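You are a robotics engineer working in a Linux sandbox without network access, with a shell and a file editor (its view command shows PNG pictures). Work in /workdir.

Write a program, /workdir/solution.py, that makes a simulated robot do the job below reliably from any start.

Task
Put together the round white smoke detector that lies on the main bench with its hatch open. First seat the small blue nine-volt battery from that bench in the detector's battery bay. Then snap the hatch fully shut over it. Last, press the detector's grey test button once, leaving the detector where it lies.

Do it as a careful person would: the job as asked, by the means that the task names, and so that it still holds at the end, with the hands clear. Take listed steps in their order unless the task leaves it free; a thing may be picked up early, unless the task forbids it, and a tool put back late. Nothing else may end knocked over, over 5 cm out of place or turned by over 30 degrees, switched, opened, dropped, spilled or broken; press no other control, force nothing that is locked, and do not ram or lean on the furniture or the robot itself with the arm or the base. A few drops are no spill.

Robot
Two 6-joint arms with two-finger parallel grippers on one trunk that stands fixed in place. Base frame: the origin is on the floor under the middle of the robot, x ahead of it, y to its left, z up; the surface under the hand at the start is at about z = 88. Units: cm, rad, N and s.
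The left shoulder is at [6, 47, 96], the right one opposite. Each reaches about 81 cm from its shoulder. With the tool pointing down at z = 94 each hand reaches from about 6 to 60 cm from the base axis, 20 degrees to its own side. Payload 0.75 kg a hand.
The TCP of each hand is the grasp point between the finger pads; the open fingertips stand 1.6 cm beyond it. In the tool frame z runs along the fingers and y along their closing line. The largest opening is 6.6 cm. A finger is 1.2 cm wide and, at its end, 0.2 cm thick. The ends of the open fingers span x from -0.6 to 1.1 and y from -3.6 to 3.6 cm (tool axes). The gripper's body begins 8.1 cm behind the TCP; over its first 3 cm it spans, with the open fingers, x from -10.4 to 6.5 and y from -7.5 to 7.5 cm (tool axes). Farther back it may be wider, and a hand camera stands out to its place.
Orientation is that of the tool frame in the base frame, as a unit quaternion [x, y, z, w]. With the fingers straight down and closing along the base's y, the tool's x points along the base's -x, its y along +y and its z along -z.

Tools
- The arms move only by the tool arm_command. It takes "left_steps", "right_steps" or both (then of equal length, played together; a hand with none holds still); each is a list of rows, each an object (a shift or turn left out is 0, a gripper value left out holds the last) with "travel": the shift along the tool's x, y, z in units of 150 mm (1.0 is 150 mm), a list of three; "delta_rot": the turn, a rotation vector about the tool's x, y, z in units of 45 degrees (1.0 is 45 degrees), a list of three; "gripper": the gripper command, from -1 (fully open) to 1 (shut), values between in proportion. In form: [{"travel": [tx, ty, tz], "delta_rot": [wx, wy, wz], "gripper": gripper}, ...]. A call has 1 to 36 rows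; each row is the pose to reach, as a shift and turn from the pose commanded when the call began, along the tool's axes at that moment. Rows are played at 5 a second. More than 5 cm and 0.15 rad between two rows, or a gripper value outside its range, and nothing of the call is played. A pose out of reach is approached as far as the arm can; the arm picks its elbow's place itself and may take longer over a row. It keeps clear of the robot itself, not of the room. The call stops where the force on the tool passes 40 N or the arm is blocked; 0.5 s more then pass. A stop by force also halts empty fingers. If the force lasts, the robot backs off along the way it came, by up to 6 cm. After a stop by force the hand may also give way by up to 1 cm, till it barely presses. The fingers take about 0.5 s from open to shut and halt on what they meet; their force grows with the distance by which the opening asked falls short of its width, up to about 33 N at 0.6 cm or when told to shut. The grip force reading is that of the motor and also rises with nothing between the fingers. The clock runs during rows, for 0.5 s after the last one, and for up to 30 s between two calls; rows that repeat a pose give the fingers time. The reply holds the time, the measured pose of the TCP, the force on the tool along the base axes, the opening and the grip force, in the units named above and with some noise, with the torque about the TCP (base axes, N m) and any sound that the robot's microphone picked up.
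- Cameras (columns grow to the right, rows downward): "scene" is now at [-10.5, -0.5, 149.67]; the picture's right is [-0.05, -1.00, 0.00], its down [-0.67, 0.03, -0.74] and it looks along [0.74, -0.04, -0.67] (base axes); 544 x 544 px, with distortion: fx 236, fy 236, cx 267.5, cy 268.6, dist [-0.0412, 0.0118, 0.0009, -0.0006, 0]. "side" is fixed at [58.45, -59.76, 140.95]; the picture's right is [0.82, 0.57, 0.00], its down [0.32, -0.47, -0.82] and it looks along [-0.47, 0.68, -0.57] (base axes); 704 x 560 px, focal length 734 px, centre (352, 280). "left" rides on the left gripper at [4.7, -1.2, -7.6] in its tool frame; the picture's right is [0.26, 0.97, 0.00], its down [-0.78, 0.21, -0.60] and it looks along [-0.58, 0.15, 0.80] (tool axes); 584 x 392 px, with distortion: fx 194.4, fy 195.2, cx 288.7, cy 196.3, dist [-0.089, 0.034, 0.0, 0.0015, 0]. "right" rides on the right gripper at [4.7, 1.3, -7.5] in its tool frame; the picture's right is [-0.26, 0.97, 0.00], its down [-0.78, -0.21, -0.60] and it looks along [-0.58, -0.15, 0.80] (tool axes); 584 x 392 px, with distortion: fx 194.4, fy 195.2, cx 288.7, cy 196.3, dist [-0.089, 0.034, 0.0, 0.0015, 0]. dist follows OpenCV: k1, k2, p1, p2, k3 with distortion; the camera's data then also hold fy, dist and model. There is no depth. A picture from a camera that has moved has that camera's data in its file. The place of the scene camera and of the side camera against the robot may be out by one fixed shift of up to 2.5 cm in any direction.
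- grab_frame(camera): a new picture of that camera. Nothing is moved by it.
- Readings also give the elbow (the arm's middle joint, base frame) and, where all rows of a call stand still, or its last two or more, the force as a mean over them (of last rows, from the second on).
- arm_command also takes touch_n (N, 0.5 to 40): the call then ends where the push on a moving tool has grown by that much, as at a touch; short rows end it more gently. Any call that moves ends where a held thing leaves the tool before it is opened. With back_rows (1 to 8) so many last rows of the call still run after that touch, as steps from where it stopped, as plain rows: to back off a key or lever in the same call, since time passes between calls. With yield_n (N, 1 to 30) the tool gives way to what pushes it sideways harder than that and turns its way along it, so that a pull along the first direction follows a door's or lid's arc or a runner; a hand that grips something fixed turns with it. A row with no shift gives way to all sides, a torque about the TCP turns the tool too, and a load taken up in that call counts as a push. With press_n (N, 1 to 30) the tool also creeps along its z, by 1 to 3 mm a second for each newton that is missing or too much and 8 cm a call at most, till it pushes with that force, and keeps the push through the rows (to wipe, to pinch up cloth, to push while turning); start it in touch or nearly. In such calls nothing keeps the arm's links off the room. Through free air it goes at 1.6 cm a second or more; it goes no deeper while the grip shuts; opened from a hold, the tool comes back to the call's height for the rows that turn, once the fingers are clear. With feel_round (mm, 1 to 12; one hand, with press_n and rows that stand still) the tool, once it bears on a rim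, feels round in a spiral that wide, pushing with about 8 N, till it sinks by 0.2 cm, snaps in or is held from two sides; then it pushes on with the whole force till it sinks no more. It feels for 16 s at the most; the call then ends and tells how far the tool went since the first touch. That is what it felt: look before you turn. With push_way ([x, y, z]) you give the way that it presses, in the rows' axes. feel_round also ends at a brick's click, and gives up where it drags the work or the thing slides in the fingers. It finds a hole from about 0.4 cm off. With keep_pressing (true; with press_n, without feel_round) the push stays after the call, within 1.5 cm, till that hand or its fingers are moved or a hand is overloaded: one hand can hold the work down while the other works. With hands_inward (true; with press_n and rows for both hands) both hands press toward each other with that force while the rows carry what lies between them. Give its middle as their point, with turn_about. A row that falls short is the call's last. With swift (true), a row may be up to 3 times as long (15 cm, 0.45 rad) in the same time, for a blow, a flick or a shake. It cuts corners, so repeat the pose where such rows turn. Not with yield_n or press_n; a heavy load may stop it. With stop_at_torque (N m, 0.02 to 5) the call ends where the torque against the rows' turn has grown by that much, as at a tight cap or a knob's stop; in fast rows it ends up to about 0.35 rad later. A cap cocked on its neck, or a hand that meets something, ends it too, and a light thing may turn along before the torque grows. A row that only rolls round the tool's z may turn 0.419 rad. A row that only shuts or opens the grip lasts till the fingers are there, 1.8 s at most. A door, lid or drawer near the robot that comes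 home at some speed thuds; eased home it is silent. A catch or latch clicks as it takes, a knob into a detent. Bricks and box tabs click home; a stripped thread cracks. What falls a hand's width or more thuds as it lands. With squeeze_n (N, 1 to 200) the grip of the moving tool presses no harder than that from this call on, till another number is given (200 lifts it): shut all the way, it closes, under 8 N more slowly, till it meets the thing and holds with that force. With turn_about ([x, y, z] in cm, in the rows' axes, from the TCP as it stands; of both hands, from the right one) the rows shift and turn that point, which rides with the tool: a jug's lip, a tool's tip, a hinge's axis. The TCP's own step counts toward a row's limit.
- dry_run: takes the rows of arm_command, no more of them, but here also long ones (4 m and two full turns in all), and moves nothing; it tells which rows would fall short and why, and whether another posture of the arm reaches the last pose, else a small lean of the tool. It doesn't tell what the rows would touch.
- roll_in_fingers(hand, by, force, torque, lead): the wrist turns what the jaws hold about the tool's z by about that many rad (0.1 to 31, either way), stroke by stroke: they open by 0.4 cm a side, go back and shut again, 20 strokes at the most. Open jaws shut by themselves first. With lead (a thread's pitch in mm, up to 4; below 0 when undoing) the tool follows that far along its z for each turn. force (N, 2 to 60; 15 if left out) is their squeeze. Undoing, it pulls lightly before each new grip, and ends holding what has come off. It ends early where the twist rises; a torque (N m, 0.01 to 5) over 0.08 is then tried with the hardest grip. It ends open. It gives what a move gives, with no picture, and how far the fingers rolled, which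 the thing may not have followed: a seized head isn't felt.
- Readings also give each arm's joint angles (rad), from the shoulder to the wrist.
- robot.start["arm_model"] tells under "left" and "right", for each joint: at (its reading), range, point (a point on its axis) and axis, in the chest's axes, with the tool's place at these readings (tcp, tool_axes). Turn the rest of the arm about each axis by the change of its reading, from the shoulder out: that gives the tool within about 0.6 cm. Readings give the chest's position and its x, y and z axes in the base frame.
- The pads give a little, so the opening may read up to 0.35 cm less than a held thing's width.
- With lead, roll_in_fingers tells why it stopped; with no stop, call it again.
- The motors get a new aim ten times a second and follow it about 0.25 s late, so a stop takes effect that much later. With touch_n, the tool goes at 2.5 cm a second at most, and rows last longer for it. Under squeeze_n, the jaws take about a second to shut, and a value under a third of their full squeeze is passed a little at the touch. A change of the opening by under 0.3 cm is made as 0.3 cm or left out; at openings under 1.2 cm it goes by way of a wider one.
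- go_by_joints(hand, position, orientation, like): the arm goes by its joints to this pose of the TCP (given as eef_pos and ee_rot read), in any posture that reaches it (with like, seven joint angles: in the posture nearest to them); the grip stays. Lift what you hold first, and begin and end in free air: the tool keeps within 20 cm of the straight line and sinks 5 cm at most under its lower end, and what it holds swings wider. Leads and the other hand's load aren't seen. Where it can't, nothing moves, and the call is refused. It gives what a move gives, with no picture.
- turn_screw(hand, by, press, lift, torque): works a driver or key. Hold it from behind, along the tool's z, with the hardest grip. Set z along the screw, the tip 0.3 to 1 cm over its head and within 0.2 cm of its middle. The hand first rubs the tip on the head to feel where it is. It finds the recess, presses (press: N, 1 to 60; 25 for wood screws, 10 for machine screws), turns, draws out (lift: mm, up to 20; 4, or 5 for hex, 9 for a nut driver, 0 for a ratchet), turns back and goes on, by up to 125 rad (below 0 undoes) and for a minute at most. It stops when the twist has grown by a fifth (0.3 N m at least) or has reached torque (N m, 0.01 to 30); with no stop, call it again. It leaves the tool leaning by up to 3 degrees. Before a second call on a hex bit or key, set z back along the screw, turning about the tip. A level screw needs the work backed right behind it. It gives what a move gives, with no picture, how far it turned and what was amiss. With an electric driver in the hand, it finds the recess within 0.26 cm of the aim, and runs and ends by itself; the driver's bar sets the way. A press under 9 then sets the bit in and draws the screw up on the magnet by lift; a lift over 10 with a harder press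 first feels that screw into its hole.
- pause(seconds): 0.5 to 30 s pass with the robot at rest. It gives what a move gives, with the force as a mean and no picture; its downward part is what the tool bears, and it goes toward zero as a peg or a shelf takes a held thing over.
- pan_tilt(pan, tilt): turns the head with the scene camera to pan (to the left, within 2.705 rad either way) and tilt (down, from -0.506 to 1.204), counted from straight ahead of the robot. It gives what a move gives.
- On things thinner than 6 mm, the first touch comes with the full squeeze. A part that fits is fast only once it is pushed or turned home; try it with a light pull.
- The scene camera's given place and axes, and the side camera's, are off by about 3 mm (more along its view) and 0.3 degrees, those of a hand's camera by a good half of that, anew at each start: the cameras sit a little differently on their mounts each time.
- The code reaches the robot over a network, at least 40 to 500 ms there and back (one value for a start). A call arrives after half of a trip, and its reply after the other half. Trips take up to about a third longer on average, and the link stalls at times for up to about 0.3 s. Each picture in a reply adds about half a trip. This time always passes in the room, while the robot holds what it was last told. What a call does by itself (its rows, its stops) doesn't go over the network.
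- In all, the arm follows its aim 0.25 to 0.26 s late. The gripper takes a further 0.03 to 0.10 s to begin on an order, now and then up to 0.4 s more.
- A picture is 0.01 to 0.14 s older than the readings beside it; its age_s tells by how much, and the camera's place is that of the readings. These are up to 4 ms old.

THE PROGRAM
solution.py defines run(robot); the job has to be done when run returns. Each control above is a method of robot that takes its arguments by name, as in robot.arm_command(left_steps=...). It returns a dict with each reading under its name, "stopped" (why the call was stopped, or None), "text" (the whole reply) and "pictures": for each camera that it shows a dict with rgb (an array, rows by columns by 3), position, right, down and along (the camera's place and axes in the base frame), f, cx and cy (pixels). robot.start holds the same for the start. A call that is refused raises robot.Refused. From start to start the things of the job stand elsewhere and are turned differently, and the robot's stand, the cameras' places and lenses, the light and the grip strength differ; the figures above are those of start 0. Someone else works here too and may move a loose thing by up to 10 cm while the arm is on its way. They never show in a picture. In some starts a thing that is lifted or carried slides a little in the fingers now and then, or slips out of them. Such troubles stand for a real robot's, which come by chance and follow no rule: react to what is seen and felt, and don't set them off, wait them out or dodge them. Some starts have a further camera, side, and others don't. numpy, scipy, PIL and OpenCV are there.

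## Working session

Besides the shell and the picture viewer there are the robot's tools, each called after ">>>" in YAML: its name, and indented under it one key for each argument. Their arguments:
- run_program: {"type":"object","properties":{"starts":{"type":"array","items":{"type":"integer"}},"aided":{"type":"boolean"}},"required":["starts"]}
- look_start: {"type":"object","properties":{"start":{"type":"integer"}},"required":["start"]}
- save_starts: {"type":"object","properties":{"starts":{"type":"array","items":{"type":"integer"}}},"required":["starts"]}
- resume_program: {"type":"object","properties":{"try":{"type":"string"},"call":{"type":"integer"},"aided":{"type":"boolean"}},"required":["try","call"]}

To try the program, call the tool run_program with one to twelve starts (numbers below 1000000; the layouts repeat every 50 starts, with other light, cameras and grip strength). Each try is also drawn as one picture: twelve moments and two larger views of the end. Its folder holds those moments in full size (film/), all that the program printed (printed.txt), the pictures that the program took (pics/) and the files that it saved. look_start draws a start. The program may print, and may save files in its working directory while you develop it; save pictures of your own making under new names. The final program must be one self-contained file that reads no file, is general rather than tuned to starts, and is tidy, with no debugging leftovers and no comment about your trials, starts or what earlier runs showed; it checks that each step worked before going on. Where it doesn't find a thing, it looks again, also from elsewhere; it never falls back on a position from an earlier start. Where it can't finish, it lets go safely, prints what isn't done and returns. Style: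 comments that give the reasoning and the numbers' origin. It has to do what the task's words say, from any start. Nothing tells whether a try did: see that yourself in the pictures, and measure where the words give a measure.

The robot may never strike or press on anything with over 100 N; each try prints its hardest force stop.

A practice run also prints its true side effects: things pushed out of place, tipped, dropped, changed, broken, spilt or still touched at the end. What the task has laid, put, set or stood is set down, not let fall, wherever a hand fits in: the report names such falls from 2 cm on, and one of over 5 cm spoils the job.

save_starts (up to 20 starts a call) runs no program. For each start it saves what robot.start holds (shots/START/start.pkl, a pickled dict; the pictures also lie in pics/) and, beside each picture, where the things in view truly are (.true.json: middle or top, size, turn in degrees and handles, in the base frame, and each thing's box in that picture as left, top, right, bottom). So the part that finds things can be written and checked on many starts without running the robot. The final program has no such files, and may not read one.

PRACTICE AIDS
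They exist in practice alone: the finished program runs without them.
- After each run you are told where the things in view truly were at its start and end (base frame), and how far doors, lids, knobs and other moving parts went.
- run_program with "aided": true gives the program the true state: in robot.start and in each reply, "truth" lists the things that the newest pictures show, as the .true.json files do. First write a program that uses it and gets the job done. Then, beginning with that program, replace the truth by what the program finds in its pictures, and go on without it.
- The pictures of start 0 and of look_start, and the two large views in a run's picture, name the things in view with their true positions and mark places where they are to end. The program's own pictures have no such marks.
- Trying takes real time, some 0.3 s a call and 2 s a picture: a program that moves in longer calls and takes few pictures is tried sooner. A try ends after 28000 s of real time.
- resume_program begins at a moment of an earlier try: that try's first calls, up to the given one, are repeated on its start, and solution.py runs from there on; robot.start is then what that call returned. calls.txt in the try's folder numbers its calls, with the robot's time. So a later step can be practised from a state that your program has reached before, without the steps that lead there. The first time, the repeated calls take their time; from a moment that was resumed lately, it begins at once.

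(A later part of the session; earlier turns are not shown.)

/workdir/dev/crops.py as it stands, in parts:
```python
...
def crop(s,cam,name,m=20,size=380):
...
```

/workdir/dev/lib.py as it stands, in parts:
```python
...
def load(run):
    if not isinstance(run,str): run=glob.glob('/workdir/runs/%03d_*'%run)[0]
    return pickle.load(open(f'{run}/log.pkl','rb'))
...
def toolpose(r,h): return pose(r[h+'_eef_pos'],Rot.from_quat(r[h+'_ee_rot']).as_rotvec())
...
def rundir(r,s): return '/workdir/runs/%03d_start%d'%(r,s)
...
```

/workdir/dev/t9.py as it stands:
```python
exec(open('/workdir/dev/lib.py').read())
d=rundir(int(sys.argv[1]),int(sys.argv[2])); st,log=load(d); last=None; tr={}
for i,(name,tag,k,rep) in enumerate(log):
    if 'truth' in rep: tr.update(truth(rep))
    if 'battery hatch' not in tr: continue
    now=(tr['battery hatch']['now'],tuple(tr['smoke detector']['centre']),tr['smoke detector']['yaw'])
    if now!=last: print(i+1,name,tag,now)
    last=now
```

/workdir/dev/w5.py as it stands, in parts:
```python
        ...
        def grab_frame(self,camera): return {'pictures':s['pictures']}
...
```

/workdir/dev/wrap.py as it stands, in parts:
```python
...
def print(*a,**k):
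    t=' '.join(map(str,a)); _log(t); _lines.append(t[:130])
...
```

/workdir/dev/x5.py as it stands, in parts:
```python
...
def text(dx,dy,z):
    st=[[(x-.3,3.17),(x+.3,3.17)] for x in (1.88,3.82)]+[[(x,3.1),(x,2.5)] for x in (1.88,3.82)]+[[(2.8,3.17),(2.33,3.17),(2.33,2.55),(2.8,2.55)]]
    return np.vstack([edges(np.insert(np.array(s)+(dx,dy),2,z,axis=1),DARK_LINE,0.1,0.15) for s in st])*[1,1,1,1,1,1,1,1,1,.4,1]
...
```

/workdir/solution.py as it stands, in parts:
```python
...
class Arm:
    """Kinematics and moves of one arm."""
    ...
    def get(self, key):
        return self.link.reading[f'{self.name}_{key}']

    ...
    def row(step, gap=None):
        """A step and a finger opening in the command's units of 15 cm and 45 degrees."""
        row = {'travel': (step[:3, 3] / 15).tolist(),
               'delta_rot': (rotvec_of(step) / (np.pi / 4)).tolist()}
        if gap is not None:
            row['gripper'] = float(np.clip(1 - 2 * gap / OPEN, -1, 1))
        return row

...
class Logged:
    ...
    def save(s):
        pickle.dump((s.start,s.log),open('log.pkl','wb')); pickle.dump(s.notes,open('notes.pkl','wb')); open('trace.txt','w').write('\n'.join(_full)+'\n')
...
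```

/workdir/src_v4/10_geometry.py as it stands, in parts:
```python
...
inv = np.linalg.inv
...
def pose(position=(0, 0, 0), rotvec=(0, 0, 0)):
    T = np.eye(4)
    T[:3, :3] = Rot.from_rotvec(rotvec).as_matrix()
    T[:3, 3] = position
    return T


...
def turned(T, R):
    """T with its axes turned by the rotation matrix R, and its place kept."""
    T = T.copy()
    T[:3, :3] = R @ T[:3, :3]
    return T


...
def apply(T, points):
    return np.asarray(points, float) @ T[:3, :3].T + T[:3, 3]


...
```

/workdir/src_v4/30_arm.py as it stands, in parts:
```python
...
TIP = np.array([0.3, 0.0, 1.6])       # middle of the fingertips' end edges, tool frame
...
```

>>> run_program:
  starts: [42]
  aided: true

```text
start 42: the program ran to its end; ended at 151 s after 63 calls; force stops 0; side effects: none; picture: runs/027_start42/film.png
truly, at the start (base frame, cm): nine-volt battery middle [35.1, -31.2, 88.8], turned 0.0 degrees; detector battery bay top [38.0, -0.1, 89.2], turned -90.0 degrees; battery hatch middle [41.1, 0.0, 94.8], turned to 105.0 degrees (shut 0.0, open 105.0); detector test button middle [43.0, 1.0, 92.2], slid to -0.0 (shut 0.0, open 0.4); battery contact springs middle [38.0, -2.5, 90.2], slid to -0.0 (shut 0.0, open 0.5); smoke detector middle [40.0, 0.0, 89.8], turned -90.0 degrees; filled trim board middle [60.0, -30.0, 88.9], turned -88.0 degrees; marked drawer front middle [64.0, 2.0, 90.1], turned -90.0 degrees
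truly, at the end (base frame, cm): nine-volt battery middle [42.1, 0.8, 90.0], turned -83.0 degrees; detector battery bay top [42.1, 0.7, 89.2], turned -83.0 degrees; battery hatch middle [41.1, 0.7, 91.6], turned to -0.0 degrees (shut 0.0, open 105.0); detector test button middle [46.9, 2.4, 92.2], slid to -0.0 (shut 0.0, open 0.4); filled trim board middle [60.0, -30.0, 88.9], turned -88.0 degrees; mitred return piece middle [57.0, -50.0, 88.9], turned -90.0 degrees; freshly filled sample board middle [35.0, -68.0, 88.9], turned -93.0 degrees; battery contact springs middle [42.4, -1.8, 90.2], slid to 0.08 (shut 0.0, open 0.5); smoke detector middle [44.0, 1.1, 89.8], turned -83.0 degrees; mitred return piece middle [57.0, -57.5, 88.9], turned -85.0 degrees; freshly glued block middle [31.0, 74.0, 90.5], turned -88.0 degrees
truly, parts that move: battery hatch turns from 0 (shut) to 105 (open) degrees: 105 at the start, -0 to 105 on the way, -0 at the end; detector test button slides from 0 (shut) to 4 (open) mm: -0 at the start, -0 to 4 on the way, -0 at the end; battery contact springs slides from 0 (shut) to 5 (open) mm: -0 at the start, -0 to 0.8 on the way, 0.8 at the end; glue gun switch turns from -25 (shut) to 25 (open) degrees: -25 at the start, -25 to -25 on the way, -25 at the end; glue gun trigger slides from 0 (shut) to 9 (open) mm: -0 at the start, -0 to -0 on the way, -0 at the end
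Trying again: the detector is not where it was.
#53 shut_hatch click
#60 press_button click
Done: the battery is seated, the hatch is shut and the test button has been pressed.
END calls 63 pictures 21 clock [151.0] cpu 18
```

```bash
cd /workdir; python3 dev/t9.py 27 42; tail -25 runs/027_start42/trace.txt; cat dev/calls.py; cat dev/lib.py; python3 dev/calls.py 27 42 36 48
```

```text
1 grab_frame  (105.0, (40.0, 0.0, 89.8), -90.0)
38 arm_command push_home (105.0, (40.0, 0.1, 89.8), -90.0)
43 arm_command sweep_hatch (44.8, (44.3, 1.3, 89.8), -83.0)
52 arm_command shut_hatch (16.7, (44.3, 1.3, 89.8), -83.0)
53 arm_command shut_hatch (-0.0, (44.3, 1.3, 89.8), -83.0)
54 arm_command shut_hatch (-0.0, (44.2, 1.2, 89.8), -83.0)
60 arm_command press_button (-0.0, (44.1, 1.2, 89.8), -83.0)
61 arm_command press_button (-0.0, (44.0, 1.1, 89.8), -83.0)
 #18 r look=Fals g6.6 d [39.8 -0.6 87.9] y-94 | [30.7 -1.6 1.5] y86 l4 | T [31.2 -4.9 0.8] y90 l0 d [40.0 0.0] y-90 h105
 #22 r look=Fals g4.8 d [39.8 -0.6 87.9] y-94 | [30.8 -1.5 4.1] y86 l1 | T [31.4 -4.8 3.5] y90 l0 d [40.0 0.0] y-90 h105
>> insert #22 t=43
 #26 r look=True g4.8 d [39.6 -1.6 87.3] y-96 | [-0.3 -8.1 5.2] y1 l2 | T [-0.2 -8.1 5.3] y1 l4 d [40.0 0.0] y-90 h105
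 #28 r look=True g4.8 d [39.8 -0.9 87.4] y-95 | [0.9 -2.1 5.0] y-0 l1 | T [1.0 -2.1 5.0] y0 l2 d [40.0 0.0] y-90 h105
 #30 r look=True g4.8 d [39.8 -0.9 87.4] y-95 | [0.5 -1.9 5.1] y-0 l0 | T [0.6 -1.9 5.1] y0 l1 d [40.0 0.0] y-90 h105
 #32 r look=True g4.8 d [39.8 -0.9 87.5] y-95 | [0.1 -2.0 4.0] y1 l1 | T [0.2 -2.0 4.0] y1 l3 d [40.0 0.0] y-90 h105
 #36 r look=True g6.5 d [39.6 -1.2 87.4] y-96 | [-0.1 -1.8 2.0] y0 l2 | T [-0.1 -1.9 2.0] y0 l0 d [40.0 0.0] y-90 h105
>> push_home #36 t=77
 #41 r look=True g6.6 d [39.6 -1.2 87.3] y-96 | [-0.1 -1.9 2.1] y-0 l2 | T [-0.0 -2.0 2.0] y0 l0 d [40.0 0.1] y-90 h105
>> shut_hatch #41 t=87
>> sweep_hatch #41 t=87
 #45 r see_hatch=rais g6.5 d [39.6 -1.2 87.3] y-96 | [-0.1 -1.9 2.1] y-0 l2 | T [-0.0 -2.0 2.0] y0 l0 d [44.3 1.3] y-83 h45
Trying again: the detector is not where it was.
>> let_go #45 t=104
>> inspect_detector #46 t=108
 #49 r inspect_d=True g6.5 d [45.1 -0.4 87.5] y-88 | [0.3 -7.4 1.9] y-8 l2 | T [-0.0 -2.0 2.0] y0 l0 d [44.3 1.3] y-83 h45
>> shut_hatch #49 t=112
 #51 r see_hatch=40.0 g6.5 d [44.8 0.6 87.6] y-88 | [1.2 -7.1 1.8] y-8 l2 | T [-0.0 -2.0 2.0] y0 l0 d [44.3 1.3] y-83 h45
#53 shut_hatch click
 #56 r see_hatch=2.0 g6.5 d [44.4 0.6 87.5] y-87 | [1.1 -6.8 2.0] y-9 l2 | T [-0.0 -2.0 2.0] y0 l0 d [44.2 1.2] y-83 h-0
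>> press_button #56 t=129
 #58 r see_detec=True g6.5 d [44.5 0.9 87.8] y-87 | [1.5 -6.8 1.6] y-8 l2 | T [-0.0 -2.0 2.0] y0 l0 d [44.2 1.2] y-83 h-0
#60 press_button click
Done: the battery is seated, the hatch is shut and the test button has been pressed.
exec(open('/workdir/dev/lib.py').read())
d=rundir(int(sys.argv[1]),int(sys.argv[2])); a,b=int(sys.argv[3]),int(sys.argv[4])
st,log=load(d); notes=pickle.load(open(d+'/notes.pkl','rb')); n=None
for i,(name,tag,k,rep) in enumerate(log):
    if i in notes: n=notes[i]
    if not(a<=i+1<=b) or name!='arm_command': continue
    h='left' if 'left_steps' in k else 'right'
    T=turned(toolpose(rep,h),n['skew']); tip=apply(inv(n['detector'])@T,TIP)
    F=np.array(rep.get(h+'_mean force',rep[h+'_ft_force']))@n['detector'][:3,:3]
    print(i+1,tag[:9],h[0],'rows',len(k[h+'_steps']),'tip',tip,'F',F.round(0),'gap',rep[h+'_finger_gap'],rep.get('heard') or '',(rep['stopped'] or '')[:40])
import glob,pickle,json,sys,time
for _f in sorted(glob.glob('/workdir/src/*.py')): exec(compile(open(_f).read(),_f,'exec'))
np.set_printoptions(precision=2,suppress=True,linewidth=220)
def load(run):
    if not isinstance(run,str): run=glob.glob('/workdir/runs/%03d_*'%run)[0]
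    return pickle.load(open(f'{run}/log.pkl','rb'))
def shot(i): return pickle.load(open(f'/workdir/shots/{i}/start.pkl','rb'))
def truth(rep): return {x['name']:x for x in rep['truth']}
def shot_truth(i):
    out={}
    for f in glob.glob(f'/workdir/shots/{i}/pics/*.true.json'):
        d=json.load(open(f))
        for x in (d if isinstance(d,list) else d.get('things',d)): out[x['name']]=x
    return out
def toolpose(r,h): return pose(r[h+'_eef_pos'],Rot.from_quat(r[h+'_ee_rot']).as_rotvec())
def frames(run,cams=('left','right')):
    st,log=load(run); rd=st; tr=truth(st) if 'truth' in st else {}
    for i,(n,tag,k,rep) in enumerate(log):
        if 'clock' in rep: rd=rep
        if 'truth' in rep: tr={**tr,**truth(rep)}
        for c,p in rep['pictures'].items():
            if c in cams: yield i,tag,c,p,rd,tr
def overlay(rgb,view,items,zoom=3,crop=None,size=None):
    """items: (T, marks)"""
    pts=np.vstack([view.pixels(apply(T,m[:,:3])) for T,m in items if len(m)] or [np.array([[290,190.]])])
    if crop is None:
        lo,hi=pts.min(0),pts.max(0); c=(lo+hi)/2; h=max(hi-lo)/2+12; crop=(c[0],c[1],h)
    cx,cy,h=crop; size=size or int(2*h*zoom); z=size/(2*h)
    M=np.array([[z,0,-(cx-h)*z],[0,z,-(cy-h)*z]])
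    im=cv2.warpAffine(rgb,M,(size,size),flags=cv2.INTER_CUBIC)
    for T,m in items:
        if not len(m): continue
        n,f,cl=view.match(T,m,1.5); at=view.pixels(apply(T,m[:,:3]))
        for a,c_ in zip(at,cl):
            p=np.round((M@np.r_[a,1])*16).astype(int)
            cv2.circle(im,tuple(p),20,(0,200,0) if c_>.4 else (255,0,0),-1,cv2.LINE_AA,4)
    return im
def label(im,t):
    im=np.ascontiguousarray(im).copy(); cv2.putText(im,t,(4,14),0,0.45,(255,0,255),1); return im
def sheet(ims,cols,out='/workdir/dev/a.png',w=None):
    w=w or ims[0].shape[1]; h=int(round(ims[0].shape[0]*w/ims[0].shape[1]))
    ims=[cv2.resize(i,(w,h),interpolation=cv2.INTER_AREA if i.shape[1]>w else cv2.INTER_CUBIC) for i in ims]
    while len(ims)%cols: ims.append(np.zeros_like(ims[0]))
    cv2.imwrite(out,np.vstack([np.hstack(ims[i:i+cols]) for i in range(0,len(ims),cols)])[:,:,::-1])
def rect(rgb,view,T,z,x0,x1,y0,y1,s):
    X,Y=np.meshgrid(np.arange(x0,x1,1/s),np.arange(y1,y0,-1/s))
    uv=view.pixels(apply(T,np.stack([X,Y,np.full_like(X,z)],-1))).astype(np.float32)
    return cv2.remap(rgb,uv,None,cv2.INTER_CUBIC)
_mounts={}
def mount(run,h):
    if (run,h) not in _mounts:
        best=(0,None)
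        for i,tag,c,p,rd,tr in list(frames(run,(h,)))[:12]:
            if rd[h+'_finger_gap']<4.4: continue
            M=inv(toolpose(rd,h))@camera_pose(p); v=View(p,M); sh=lambda e: finger_edges(rd[h+'_finger_gap'])
            T=v.fit(sh,np.eye(4),[.3,.3,.3,.2,.2,.2],(14,8,4,2,2)); sc=v.score(sh,T)
            if sc>best[0]: best=(sc,inv(T)@M)
        _mounts[run,h]=best[1]
    return _mounts[run,h]
def handview(run,h,p,rd,mrun=None):
    Tt=toolpose(rd,h)
    return View(p,Tt@mount(mrun or run,h),[s.moved(Tt) for s in finger_solids(rd[h+'_finger_gap'])])
def bat_truth(tr):
    b=tr['nine-volt battery']; return flat(*b['centre'],np.radians(b['yaw']))
def det_truth(tr):
    b=tr['smoke detector']; return flat(*b['centre'][:2],88,np.radians(b['yaw']))
def rundir(r,s): return '/workdir/runs/%03d_start%d'%(r,s)
def noted(d):
    """yield i, tag, hand, picture, view, note, truth for each noted picture"""
    notes=pickle.load(open(d+'/notes.pkl','rb'))
    mounts={}
    fr=list(frames(d))
    for i,tag,c,p,rd,tr in fr:
        if i in notes and notes[i]['mount'] is not None: mounts[c]=notes[i]['mount']
    last=None
    for i,tag,c,p,rd,tr in fr:
        if i<2 or c not in mounts: continue
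        T=toolpose(rd,c)
        if notes.get(i) and notes[i].get('skew') is not None: T=turned(T,notes[i]['skew'])
        v=View(p,T@mounts[c]).behind(finger_solids(rd[c+'_finger_gap']),T); v.tool=T; v.gap=rd[c+'_finger_gap']
        yield i,tag,c,p,v,notes.get(i),tr
def dset(name='set1'): return pickle.load(open('/workdir/dev/%s.pkl'%name,'rb'))
def eview(e): return View(e['p'],e['tool']@e['mount']).behind(finger_solids(e['gap']),e['tool'])
def eshape(e): return Detector(max(0,e['tr']['battery hatch']['now']))
def ebat(e):
    b=e['tr']['nine-volt battery']; return flat(*b['centre'],np.radians(b['yaw']))@pose(rotvec=(0,-np.radians(b['tilt']) if b['tilt']>9 else 0,0))
def held(e): return 2<e['gap']<4.86 and e['tag'] in('insert','set_down','let_go','pick') and norm(e['tool'][:3,3]-ebat(e)[:3,3])<3.5
37 push_home r rows 6 tip [ 1.99 -1.87  5.46] F [-24.  10.   2.] gap 0.0  
38 push_home r rows 11 tip [ 1.12 -1.72  3.34] F [ 7. -3. 14.] gap 0.0  
39 push_home r rows 6 tip [ 2.03 -1.91  6.13] F [ 1. -1. -9.] gap 0.0  
40 push_home r rows 6 tip [ 0.13 -6.48  6.73] F [23. -7. -5.] gap 6.59  
42 sweep_hat r rows 16 tip [-0.15 -1.99 11.89] F [-22.  15.   4.] gap 0.0  
43 sweep_hat r rows 36 tip [ 0.14 -3.2   8.46] F [ 0. -2. -9.] gap 0.0  
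44 shut_hatc r rows 13 tip [ 0.04 -1.86  9.18] F [ 25. -10.  -7.] gap 6.55  
46 let_go r rows 5 tip [ 0.06 -1.86 12.23] F [15. -6. -4.] gap 6.55  
47 inspect_d r rows 3 tip [ 0.06 -1.88 14.02] F [ 28. -12. -11.] gap 6.55  
48 inspect_d r rows 9 tip [ 2.7  -2.33 14.35] F [-19.   6.   2.] gap 6.55  
```

```bash
cd /workdir; cat src/25_shapes*
```

```text
# ---------------------------------------------------------------------------
# The shapes, as measured in close-ups. Each is a function of the eye's place.
# ---------------------------------------------------------------------------

def finger_edges(gap):
    """The three straight edges that each fingertip shows its own camera; tool frame."""
    path = np.array([(1.51, 1.71, -1.9), (0.85, 0.03, 1.6), (-0.18, 0.03, 1.6), (-1.29, 0.33, -1.4)])
    path[:, 1] += gap / 2
    return np.vstack([edges((path * (1, side, 1))[::side], BLACK_INSIDE, step=0.15) for side in (1, -1)])


@functools.cache
def finger_solids(gap):
    """Both fingers with 0.1 cm to spare; tool frame."""
    corners = np.array([(0.95, -0.07, 1.7), (0.95, 0.2, 1.7), (-0.3, -0.07, 1.7), (2.9, 0.3, -5.5),
                        (2.9, 2.6, -5.5), (2.2, 3.0, -5.5), (-3.6, 0.8, -7.1), (-3.6, 3.4, -7.1)])
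    corners[:, 1] += gap / 2
    return [Solid(corners * (1, side, 1)) for side in (1, -1)]


# The gripper's body, from its data, and the camera on it; tool frame.
HAND_BODY = [Solid(box((-10.4, 6.5), (-7.5, 7.5), (-20, -8.1))), Solid(box((2, 9), (-4.5, 4.5), (-14, -6)))]

# The battery: origin in its middle, x towards the studs, z through the label.
BATTERY = np.array([4.85, 2.6, 1.7])
BATTERY_BODY = Solid(rounded((-2.45, 2.22), (-1.32, 1.32), (-0.85, 0.85), 0.17))
BATTERY_TOP = edges(box((-2.45, 2.22), (-1.32, 1.32), [0.7])[[0, 2, 3, 1, 0]], BLUE_INSIDE, step=0.15)
BATTERY_BOX = Solid(box((-2.5, 2.5), (-1.4, 1.4), (-0.9, 0.9)))


def battery_label():
    """The middle lines of the label's strokes: '9 V' over 'ALKALINE'."""
    top, base = -0.37, -0.89
    thin = [[(x + side * 0.235, base - 0.04), (x + side * 0.05, top - 0.04)]
            for x in (-1.89, -0.28) for side in (-1, 1)]
    thin += [[(x, top), (x, base), (x + 0.34, base)] for x in (-1.49, 0.1)]
    thin += [[(x, top), (x, base)] for x in (-1.03, 0.59)]
    thin += [[(0.82, base), (0.82, top), (1.21, base), (1.21, top)],
             [(1.83, top), (1.44, top), (1.44, base), (1.83, base)]]
    bold = [circle(-0.93, 0.68, 0, 0.29, 10)[:, :2],
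            [(-0.6, 0.49), (-0.65, 0.18), (-0.85, -0.02), (-1.13, 0.01)],
            [(0.15, 0.98), (0.44, 0.1)], [(0.65, 0.1), (0.93, 0.98)]]
    return np.vstack([edges(np.insert(np.array(stroke), 2, 0.86, axis=1), BRIGHT_LINE, width, 0.15)
                      for strokes, width in ((thin, 0.08), (bold, 0.14)) for stroke in strokes])


LABEL = battery_label()
# A 0.05 cm grid over the label, and where it has ink.
FACE = np.insert(np.dstack(np.meshgrid(np.arange(-2.15, 2.0, 0.05), np.arange(-1.1, 1.15, 0.05))), 2, 0.86, axis=2)
INK = (norm(FACE[:, :, None] - LABEL[:, :3], axis=-1) < 0.04 + LABEL[:, 10] / 2).any(-1).astype(np.float32)


def battery_outline(eye):
    """The top is blue; the sides, lit only by the bench, are just dark."""
    sides = edges(BATTERY_BODY.outline(eye), BLACK_INSIDE, step=0.2)
    return np.vstack([BATTERY_TOP, sides[sides[:, 2] < 0.3]])


def battery_top(eye):
    return BATTERY_TOP


def battery_print(eye):
    return LABEL


def battery_face(eye):
    return np.vstack([BATTERY_TOP, LABEL])


# The detector: origin under its middle, x towards the contact springs, y towards the button.
RADIUS, DECK = 7.0, 1.3                          # the round base, and the height of its top
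RIM = 3.6                                        # height of the bay's walls
BAY_X, BAY_Y = (-2.45, 3.3), (-3.5, -0.5)
SEAT = flat(-0.03, -2.0, 2.05)                   # the seated battery
HINGE = np.array([0.0, 0.3, 3.7])
HATCH_OPEN = 105.0
BUTTON = np.array([-1.0, 3.0, 4.7])              # middle of its top
LAMP = np.array([-3.55, 2.85, 4.05])

HOUSING = Solid(rounded((-4.6, 4.6), (0.4, 4.7), (0, 4.0), 0.6))
KNOB = Solid(np.vstack([circle(*BUTTON[:2], z, 1.1, 16)[1:] for z in (4.0, 4.65)]))
VENT = Solid(box((-4.0, 4.0), (4.9, 5.3), (2.0, 3.23)))
WALLS = [Solid(box(xs, ys, (DECK, RIM))) for xs, ys in (
    ((-4.16, BAY_X[0]), (-4.94, 0.3)), ((BAY_X[1], 4.16), (-4.94, 0.3)),
    (BAY_X, (-4.94, BAY_Y[0])), (BAY_X, (BAY_Y[1], 0.3)))]
# The hatch, seen from its hinge when shut.
PLATE = Solid(box((-4.19, 4.19), (-5.5, -0.06), (-0.17, -0.03)))
TAB = Solid(box((-1.46, 1.46), (-7.07, -5.44), (-0.17, 0.24)))

DISC_MARKS = edges(circle(0, 0, DECK, RADIUS, 80), WHITE_INSIDE, step=0.5)
TOP_MARKS = np.vstack(
    [edges(circle(*LAMP, 0.4, 10), BLACK_INSIDE)]
    + [edges(box(xs, ys, [3.95]), DARK_LINE, 0.1, 0.2) for xs, ys in (      # the straight strokes of 'TEST'
        ((1.53, 2.13), [3.24]), ([1.83], (2.57, 3.17)), ((3.47, 4.07), [3.24]), ([3.77], (2.57, 3.17)),
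        ((2.3, 2.75), [3.24]), ([2.28], (2.62, 3.24)), ((2.3, 2.75), [2.62]))])
BAY_MARKS = np.vstack(
    [edges(box(BAY_X, BAY_Y, [RIM])[[0, 2, 3, 1, 0]], DARK_INSIDE, step=0.2),
     edges(box((-4.16, 4.16), (-4.94, 0.2), [RIM])[[1, 0, 2, 3]], ANY_EDGE, step=0.5)]
    + [edges(box(xs, ys, [RIM]), DARK_LINE, 0.08) for xs, ys in (           # seams between the walls
        ([-3.29], (-4.8, 0.1)), ([3.29], (-4.8, -3.6)), ([3.29], (-0.4, 0.1)),
        ((-3.2, -2.55), [-3.5]), ((-3.2, -2.55), [-0.5]))])


def hatch_pose(angle):
    return pose(HINGE, (-np.radians(angle), 0, 0))


def disc_edges(eye):
    return DISC_MARKS


class Detector:
    """The detector's shape with its hatch at an angle."""

    def __init__(self, angle):
        self.angle = angle
        self.hatch = [part.moved(hatch_pose(angle)) for part in (PLATE, TAB)]
        self.solids = [HOUSING, KNOB] + WALLS + self.hatch
        # Points along its outer edges, for keeping a hand clear of it.
        ridges = [circle(0, 0, DECK, RADIUS), box((-4.16, 4.16), (-4.94, 0.3), [RIM])[[0, 1, 3, 2, 0]],
                  box((-4.4, 4.4), (0.5, 5.2), [4.2])[[0, 1, 3, 2, 0]], [BUTTON, LAMP]]
        ridges += [part.corners[[1, 5, 7, 3, 1]] for part in self.hatch]
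        self.points = np.vstack([edges(ridge, ANY_EDGE, step=1.0)[:, :3] for ridge in ridges])

    def unhidden(self, eye, *marks):
        marks = np.vstack(marks)
        return marks[~hidden(marks[:, :3], eye, self.solids)]

    def disc_edges(self, eye):
        return self.unhidden(eye, DISC_MARKS)

    def hatch_edges(self, eye):
        marks = self.unhidden(eye, *[edges(part.outline(eye), ANY_EDGE) for part in self.hatch])
        # Along the hinge, white meets white.
        return marks[norm(marks[:, 1:3] - HINGE[1:], axis=1) > 0.4]

    def body_edges(self, eye):
        """The fixed edges that tell how it is turned."""
        bay = [BAY_MARKS] if self.angle > 45 else []
        return self.unhidden(eye, TOP_MARKS, edges(KNOB.outline(eye), ANY_EDGE),
                             edges(VENT.outline(eye), BLACK_INSIDE), *bay)

    def edges(self, eye):
        return np.vstack([self.disc_edges(eye), self.body_edges(eye), self.hatch_edges(eye)])
```

```bash
cd /workdir; cat > dev/t11.py <<'E'
exec(open('/workdir/dev/lib.py').read())
d=rundir(int(sys.argv[1]),int(sys.argv[2])); c=int(sys.argv[3])
st,log=load(d); notes=pickle.load(open(d+'/notes.pkl','rb')); n=[notes[i] for i in sorted(notes) if i<c-1][-1]
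name,tag,k,rep=log[c-1]; h='left' if 'left_steps' in k else 'right'
prev=[r for _,_,_,r in log[:c-1] if 'clock' in r][-1]
print(prev['text'][:1500]); print(rep['text'][:1500])
T0=toolpose(prev,h); print('skew',np.degrees(Rot.from_matrix(n['skew']).as_rotvec()))
print('tool axes in det', (inv(n['detector'])@turned(T0,n['skew']))[:3,:3])
for r in k[h+'_steps']:
    T=turned(T0@pose(np.array(r['travel'])*15,np.array(r['delta_rot'])*np.pi/4),n['skew'])
    print(apply(inv(n['detector'])@T,TIP))
E
python3 dev/t11.py 27 42 43; cat runs/027_start42/calls.txt | sed -n 38,46p
```

```text
clock: 92.8
left_eef_pos: [23.89, 33.27, 107.96]
left_ee_rot: [0.001, 1.0, -0.008, 0.004]
left_ft_force: [1.0, -0.5, 0.0]
left_mean force: [0.89, -0.94, -0.37]
left_ft_torque: [-0.02, -0.01, -0.01]
left_finger_gap: 6.59
left_gripper_force: 0.0
left_joint angles: [0.648, -0.45, 0.0, 1.943, 0.007, 1.634, 0.646]
left_elbow: [-0.12, 51.6, 125.6]
right_eef_pos: [37.28, -1.45, 100.7]
right_ee_rot: [0.968, -0.053, -0.03, -0.243]
right_ft_force: [17.3, 20.7, 3.6]
right_mean force: [16.8, 20.02, 4.26]
right_ft_torque: [-0.33, 0.1, 0.12]
right_finger_gap: 0.0
right_gripper_force: 21.4
right_joint angles: [0.846, 0.443, 0.0, 1.204, 0.377, 1.159, -2.279]
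right_elbow: [18.09, -33.3, 120.51]
right joints allow a turn about the tool's z of: [5.236, -0.698]
chest position: [0.01, -0.01, 95.98]
chest axes: [[1.0, 0.0, 0.0], [0.0, 1.0, 0.0], [0.0, 0.0, 1.0]]
head pan, tilt: [0.0, 0.948]
clock: 100.9
left_eef_pos: [23.89, 33.28, 107.97]
left_ee_rot: [0.001, 1.0, -0.008, 0.004]
left_ft_force: [1.2, -0.6, -0.1]
left_mean force: [1.03, -0.66, -0.08]
left_ft_torque: [-0.03, -0.03, 0.01]
left_finger_gap: 6.59
left_gripper_force: 0.0
left_joint angles: [0.648, -0.45, 0.0, 1.943, 0.007, 1.634, 0.646]
left_elbow: [-0.12, 51.6, 125.6]
right_eef_pos: [36.05, -1.61, 97.28]
right_ee_rot: [0.969, -0.058, -0.034, -0.238]
right_ft_force: [-2.2, 0.0, -9.5]
right_mean force: [-1.71, -0.31, -9.38]
right_ft_torque: [0.3, -0.18, -0.11]
right_finger_gap: 0.0
right_gripper_force: 21.4
right_joint angles: [0.864, 0.435, 0.0, 1.33, 0.389, 1.056, -2.295]
right_elbow: [17.7, -33.31, 120.68]
right joints allow a turn about the tool's z of: [5.236, -0.698]
chest position: [0.01, -0.01, 95.98]
chest axes: [[1.0, 0.0, 0.0], [0.0, 1.0, 0.0], [0.0, 0.0, 1.0]]
head pan, tilt: [0.0, 0.948]
skew [-4.38 -4.31  0.03]
tool axes in det [[-0.01  0.91 -0.41]
 [ 1.    0.01 -0.  ]
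 [-0.   -0.41 -0.91]]
[-0.27 -1.04 10.03]
[-0.25 -0.16 10.02]
[-0.22  0.73 10.02]
[-0.2   1.61 10.02]
[-0.17  2.49 10.02]
[-0.15  3.38 10.01]
[-0.12  4.26 10.01]
[-0.02  4.19 10.77]
[-0.01  4.19  9.89]
[0.02 4.18 7.02]
[0.05 4.16 6.14]
[0.08 4.13 5.26]
[-0.03  3.25  7.22]
[-0.03  2.43  7.22]
[-0.03  1.88  7.45]
[-0.03  1.34  7.68]
[-0.02  0.76  7.76]
[-0.02  0.18  7.84]
[-0.02 -0.41  7.76]
[-0.02 -0.99  7.69]
[-0.01 -1.53  7.47]
[-0.01 -2.08  7.24]
[-0.04 -2.6   6.91]
[-0.04 -3.06  6.56]
[-0.03 -3.42  6.1 ]
[-0.03 -3.78  5.63]
[ 0.11 -4.07  3.31]
[ 0.12 -4.28  2.85]
[ 0.12 -4.28  2.85]
[-0.04 -3.74  5.82]
[-0.04 -3.53  6.62]
[-0.04 -3.33  7.41]
[-0.04 -3.13  8.21]
[-0.04 -2.93  9.  ]
[-0.04 -2.93  9.  ]
[-0.04 -2.93  9.  ]
38 83.2 s arm_command
39 85.2 s arm_command
40 87.3 s arm_command
41 87.6 s grab_frame
42 92.8 s arm_command
43 100.9 s arm_command
44 104.4 s arm_command
45 104.7 s grab_frame
46 108.4 s arm_command
```

```bash
cd /workdir; cat > dev/mkreplay.py <<'E'
exec(open('/workdir/dev/lib.py').read())
d=rundir(int(sys.argv[1]),int(sys.argv[2])); c=int(sys.argv[3]); cuts=[int(x) for x in sys.argv[4].split()]
st,log=load(d); name,tag,k,rep=log[c-1]; h='left' if 'left_steps' in k else 'right'
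Ts=[np.eye(4)]+[pose(np.array(r['travel'])*15,np.array(r['delta_rot'])*np.pi/4) for r in k[h+'_steps']]
calls=[]
for a,b in zip([0]+cuts,cuts):
    calls.append([Arm.row(inv(Ts[a])@T) for T in Ts[a+1:b+1]])
open('/workdir/solution.py','w').write('''
CALLS=%r
def run(robot):
    for rows in CALLS:
        r=robot.arm_command(%s_steps=rows)
        t={x['name']:x for x in r.get('truth',[])}
        for c in ('side','%s'):
            try:
                p=robot.grab_frame(camera=c); t.update({x['name']:x for x in p.get('truth',[])})
            except robot.Refused: pass
        print(len(rows),r['%s_eef_pos'],r['%s_ft_force'],r['%s_joint angles'],t['smoke detector']['centre'],t['smoke detector']['yaw'],t['battery hatch']['now'])
'''%(calls,h,h,h,h,h))
E
python3 dev/mkreplay.py 27 42 43 "2 4 7 12 14"
```

```text
(no output)
```

>>> resume_program:
  try: "027_start42"
  call: 42
  aided: true

```text
start 42: the program ran to its end; ended at 105 s after 15 calls; force stops 0; side effects: none; picture: runs/028_start42/film.png
truly, at the start (base frame, cm): nine-volt battery middle [35.1, -31.2, 88.8], turned 0.0 degrees; detector battery bay top [38.0, -0.1, 89.2], turned -90.0 degrees; battery hatch middle [41.1, 0.0, 94.8], turned to 105.0 degrees (shut 0.0, open 105.0); detector test button middle [43.0, 1.0, 92.2], slid to -0.0 (shut 0.0, open 0.4); battery contact springs middle [38.0, -2.5, 90.2], slid to -0.0 (shut 0.0, open 0.5); smoke detector middle [40.0, 0.0, 89.8], turned -90.0 degrees; filled trim board middle [60.0, -30.0, 88.9], turned -88.0 degrees; marked drawer front middle [64.0, 2.0, 90.1], turned -90.0 degrees
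truly, at the end (base frame, cm): nine-volt battery middle [41.1, -0.1, 90.0], turned -81.0 degrees; detector battery bay top [41.2, -0.2, 89.2], turned -81.0 degrees; battery hatch middle [44.2, 0.3, 94.8], turned to 105.0 degrees (shut 0.0, open 105.0); detector test button middle [45.9, 1.6, 92.2], slid to -0.0 (shut 0.0, open 0.4); battery contact springs middle [41.5, -2.7, 90.2], slid to 0.08 (shut 0.0, open 0.5); smoke detector middle [43.1, 0.2, 89.8], turned -81.0 degrees; marked drawer front middle [64.0, 2.0, 90.1], turned -90.0 degrees; filled trim board middle [60.0, -30.0, 88.9], turned -88.0 degrees; freshly glued block middle [31.0, 74.0, 90.5], turned -88.0 degrees
truly, parts that move: battery hatch turns from 0 (shut) to 105 (open) degrees: 105 at the start, 105 to 105 on the way, 105 at the end; detector test button slides from 0 (shut) to 4 (open) mm: -0 at the start, -0 to -0 on the way, -0 at the end; battery contact springs slides from 0 (shut) to 5 (open) mm: -0 at the start, -0 to 0.8 on the way, 0.8 at the end; glue gun switch turns from -25 (shut) to 25 (open) degrees: -25 at the start, -25 to -25 on the way, -25 at the end; glue gun trigger slides from 0 (shut) to 9 (open) mm: -0 at the start, -0 to -0 on the way, -0 at the end
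2 [38.71, -1.84, 100.68] [-17.3, -16.9, -7.0] [0.819, 0.469, 0.0, 1.161, 0.386, 1.185, -2.3] [40.0, 0.1, 89.8] -90.0 105.0
2 [40.54, -2.05, 100.67] [-18.9, -17.2, -6.0] [0.789, 0.515, 0.0, 1.089, 0.389, 1.22, -2.311] [40.0, 0.1, 89.8] -90.0 105.0
3 [43.16, -2.34, 100.62] [-21.5, -18.7, -7.2] [0.749, 0.59, 0.0, 0.963, 0.398, 1.283, -2.332] [42.0, -0.1, 89.8] -84.0 105.0
5 [43.39, -2.2, 96.66] [3.2, 3.1, 8.2] [0.747, 0.604, 0.0, 1.073, 0.421, 1.162, -2.386] [43.1, 0.2, 89.8] -81.0 105.0
2 [41.88, -2.13, 95.81] [21.0, 19.5, 1.7] [0.768, 0.576, 0.0, 1.145, 0.419, 1.127, -2.379] [43.1, 0.2, 89.8] -81.0 105.0
```

```bash
cd /workdir; cp dev/solution_final_026.py solution.py; ls runs/028_start42/pics; python3 - <<'E'
import glob,json,numpy as np
from PIL import Image, ImageDraw
fs=sorted(glob.glob('runs/028_start42/pics/*_side.png'))[-5:]
fr=sorted(glob.glob('runs/028_start42/pics/*_right.png'))[-5:]
W=Image.new('RGB',(400*3,400*2+268*2))
for i,f in enumerate(fs):
    c=json.load(open(f[:-4]+'.json'))
    p=np.array([42,0,98.])-np.array(c['position']); x,y,z=p@np.array(c['right']),p@np.array(c['down']),p@np.array(c['along'])
    u,v=c['cx']+c['f']*x/z,c['cy']+c['f']*y/z
    im=Image.open(f).convert('RGB').crop((int(u-90),int(v-90),int(u+90),int(v+90))).resize((400,400),Image.BICUBIC)
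    ImageDraw.Draw(im).text((5,5),f[-12:],fill=(255,0,0))
    W.paste(im,((i%3)*400,(i//3)*400))
for i,f in enumerate(fr):
    im=Image.open(f).convert('RGB').resize((400,268)); ImageDraw.Draw(im).text((5,5),f[-13:],fill=(255,0,0))
    W.paste(im,((i%3)*400,800+(i//3)*268))
W.save('dev/a.png')
E
```

```text
058_side.json
058_side.png
059_right.json
059_right.png
061_side.json
061_side.png
062_right.json
062_right.png
065_side.json
065_side.png
066_right.json
066_right.png
068_side.json
068_side.png
069_right.json
069_right.png
071_side.json
071_side.png
073_right.json
073_right.png
```

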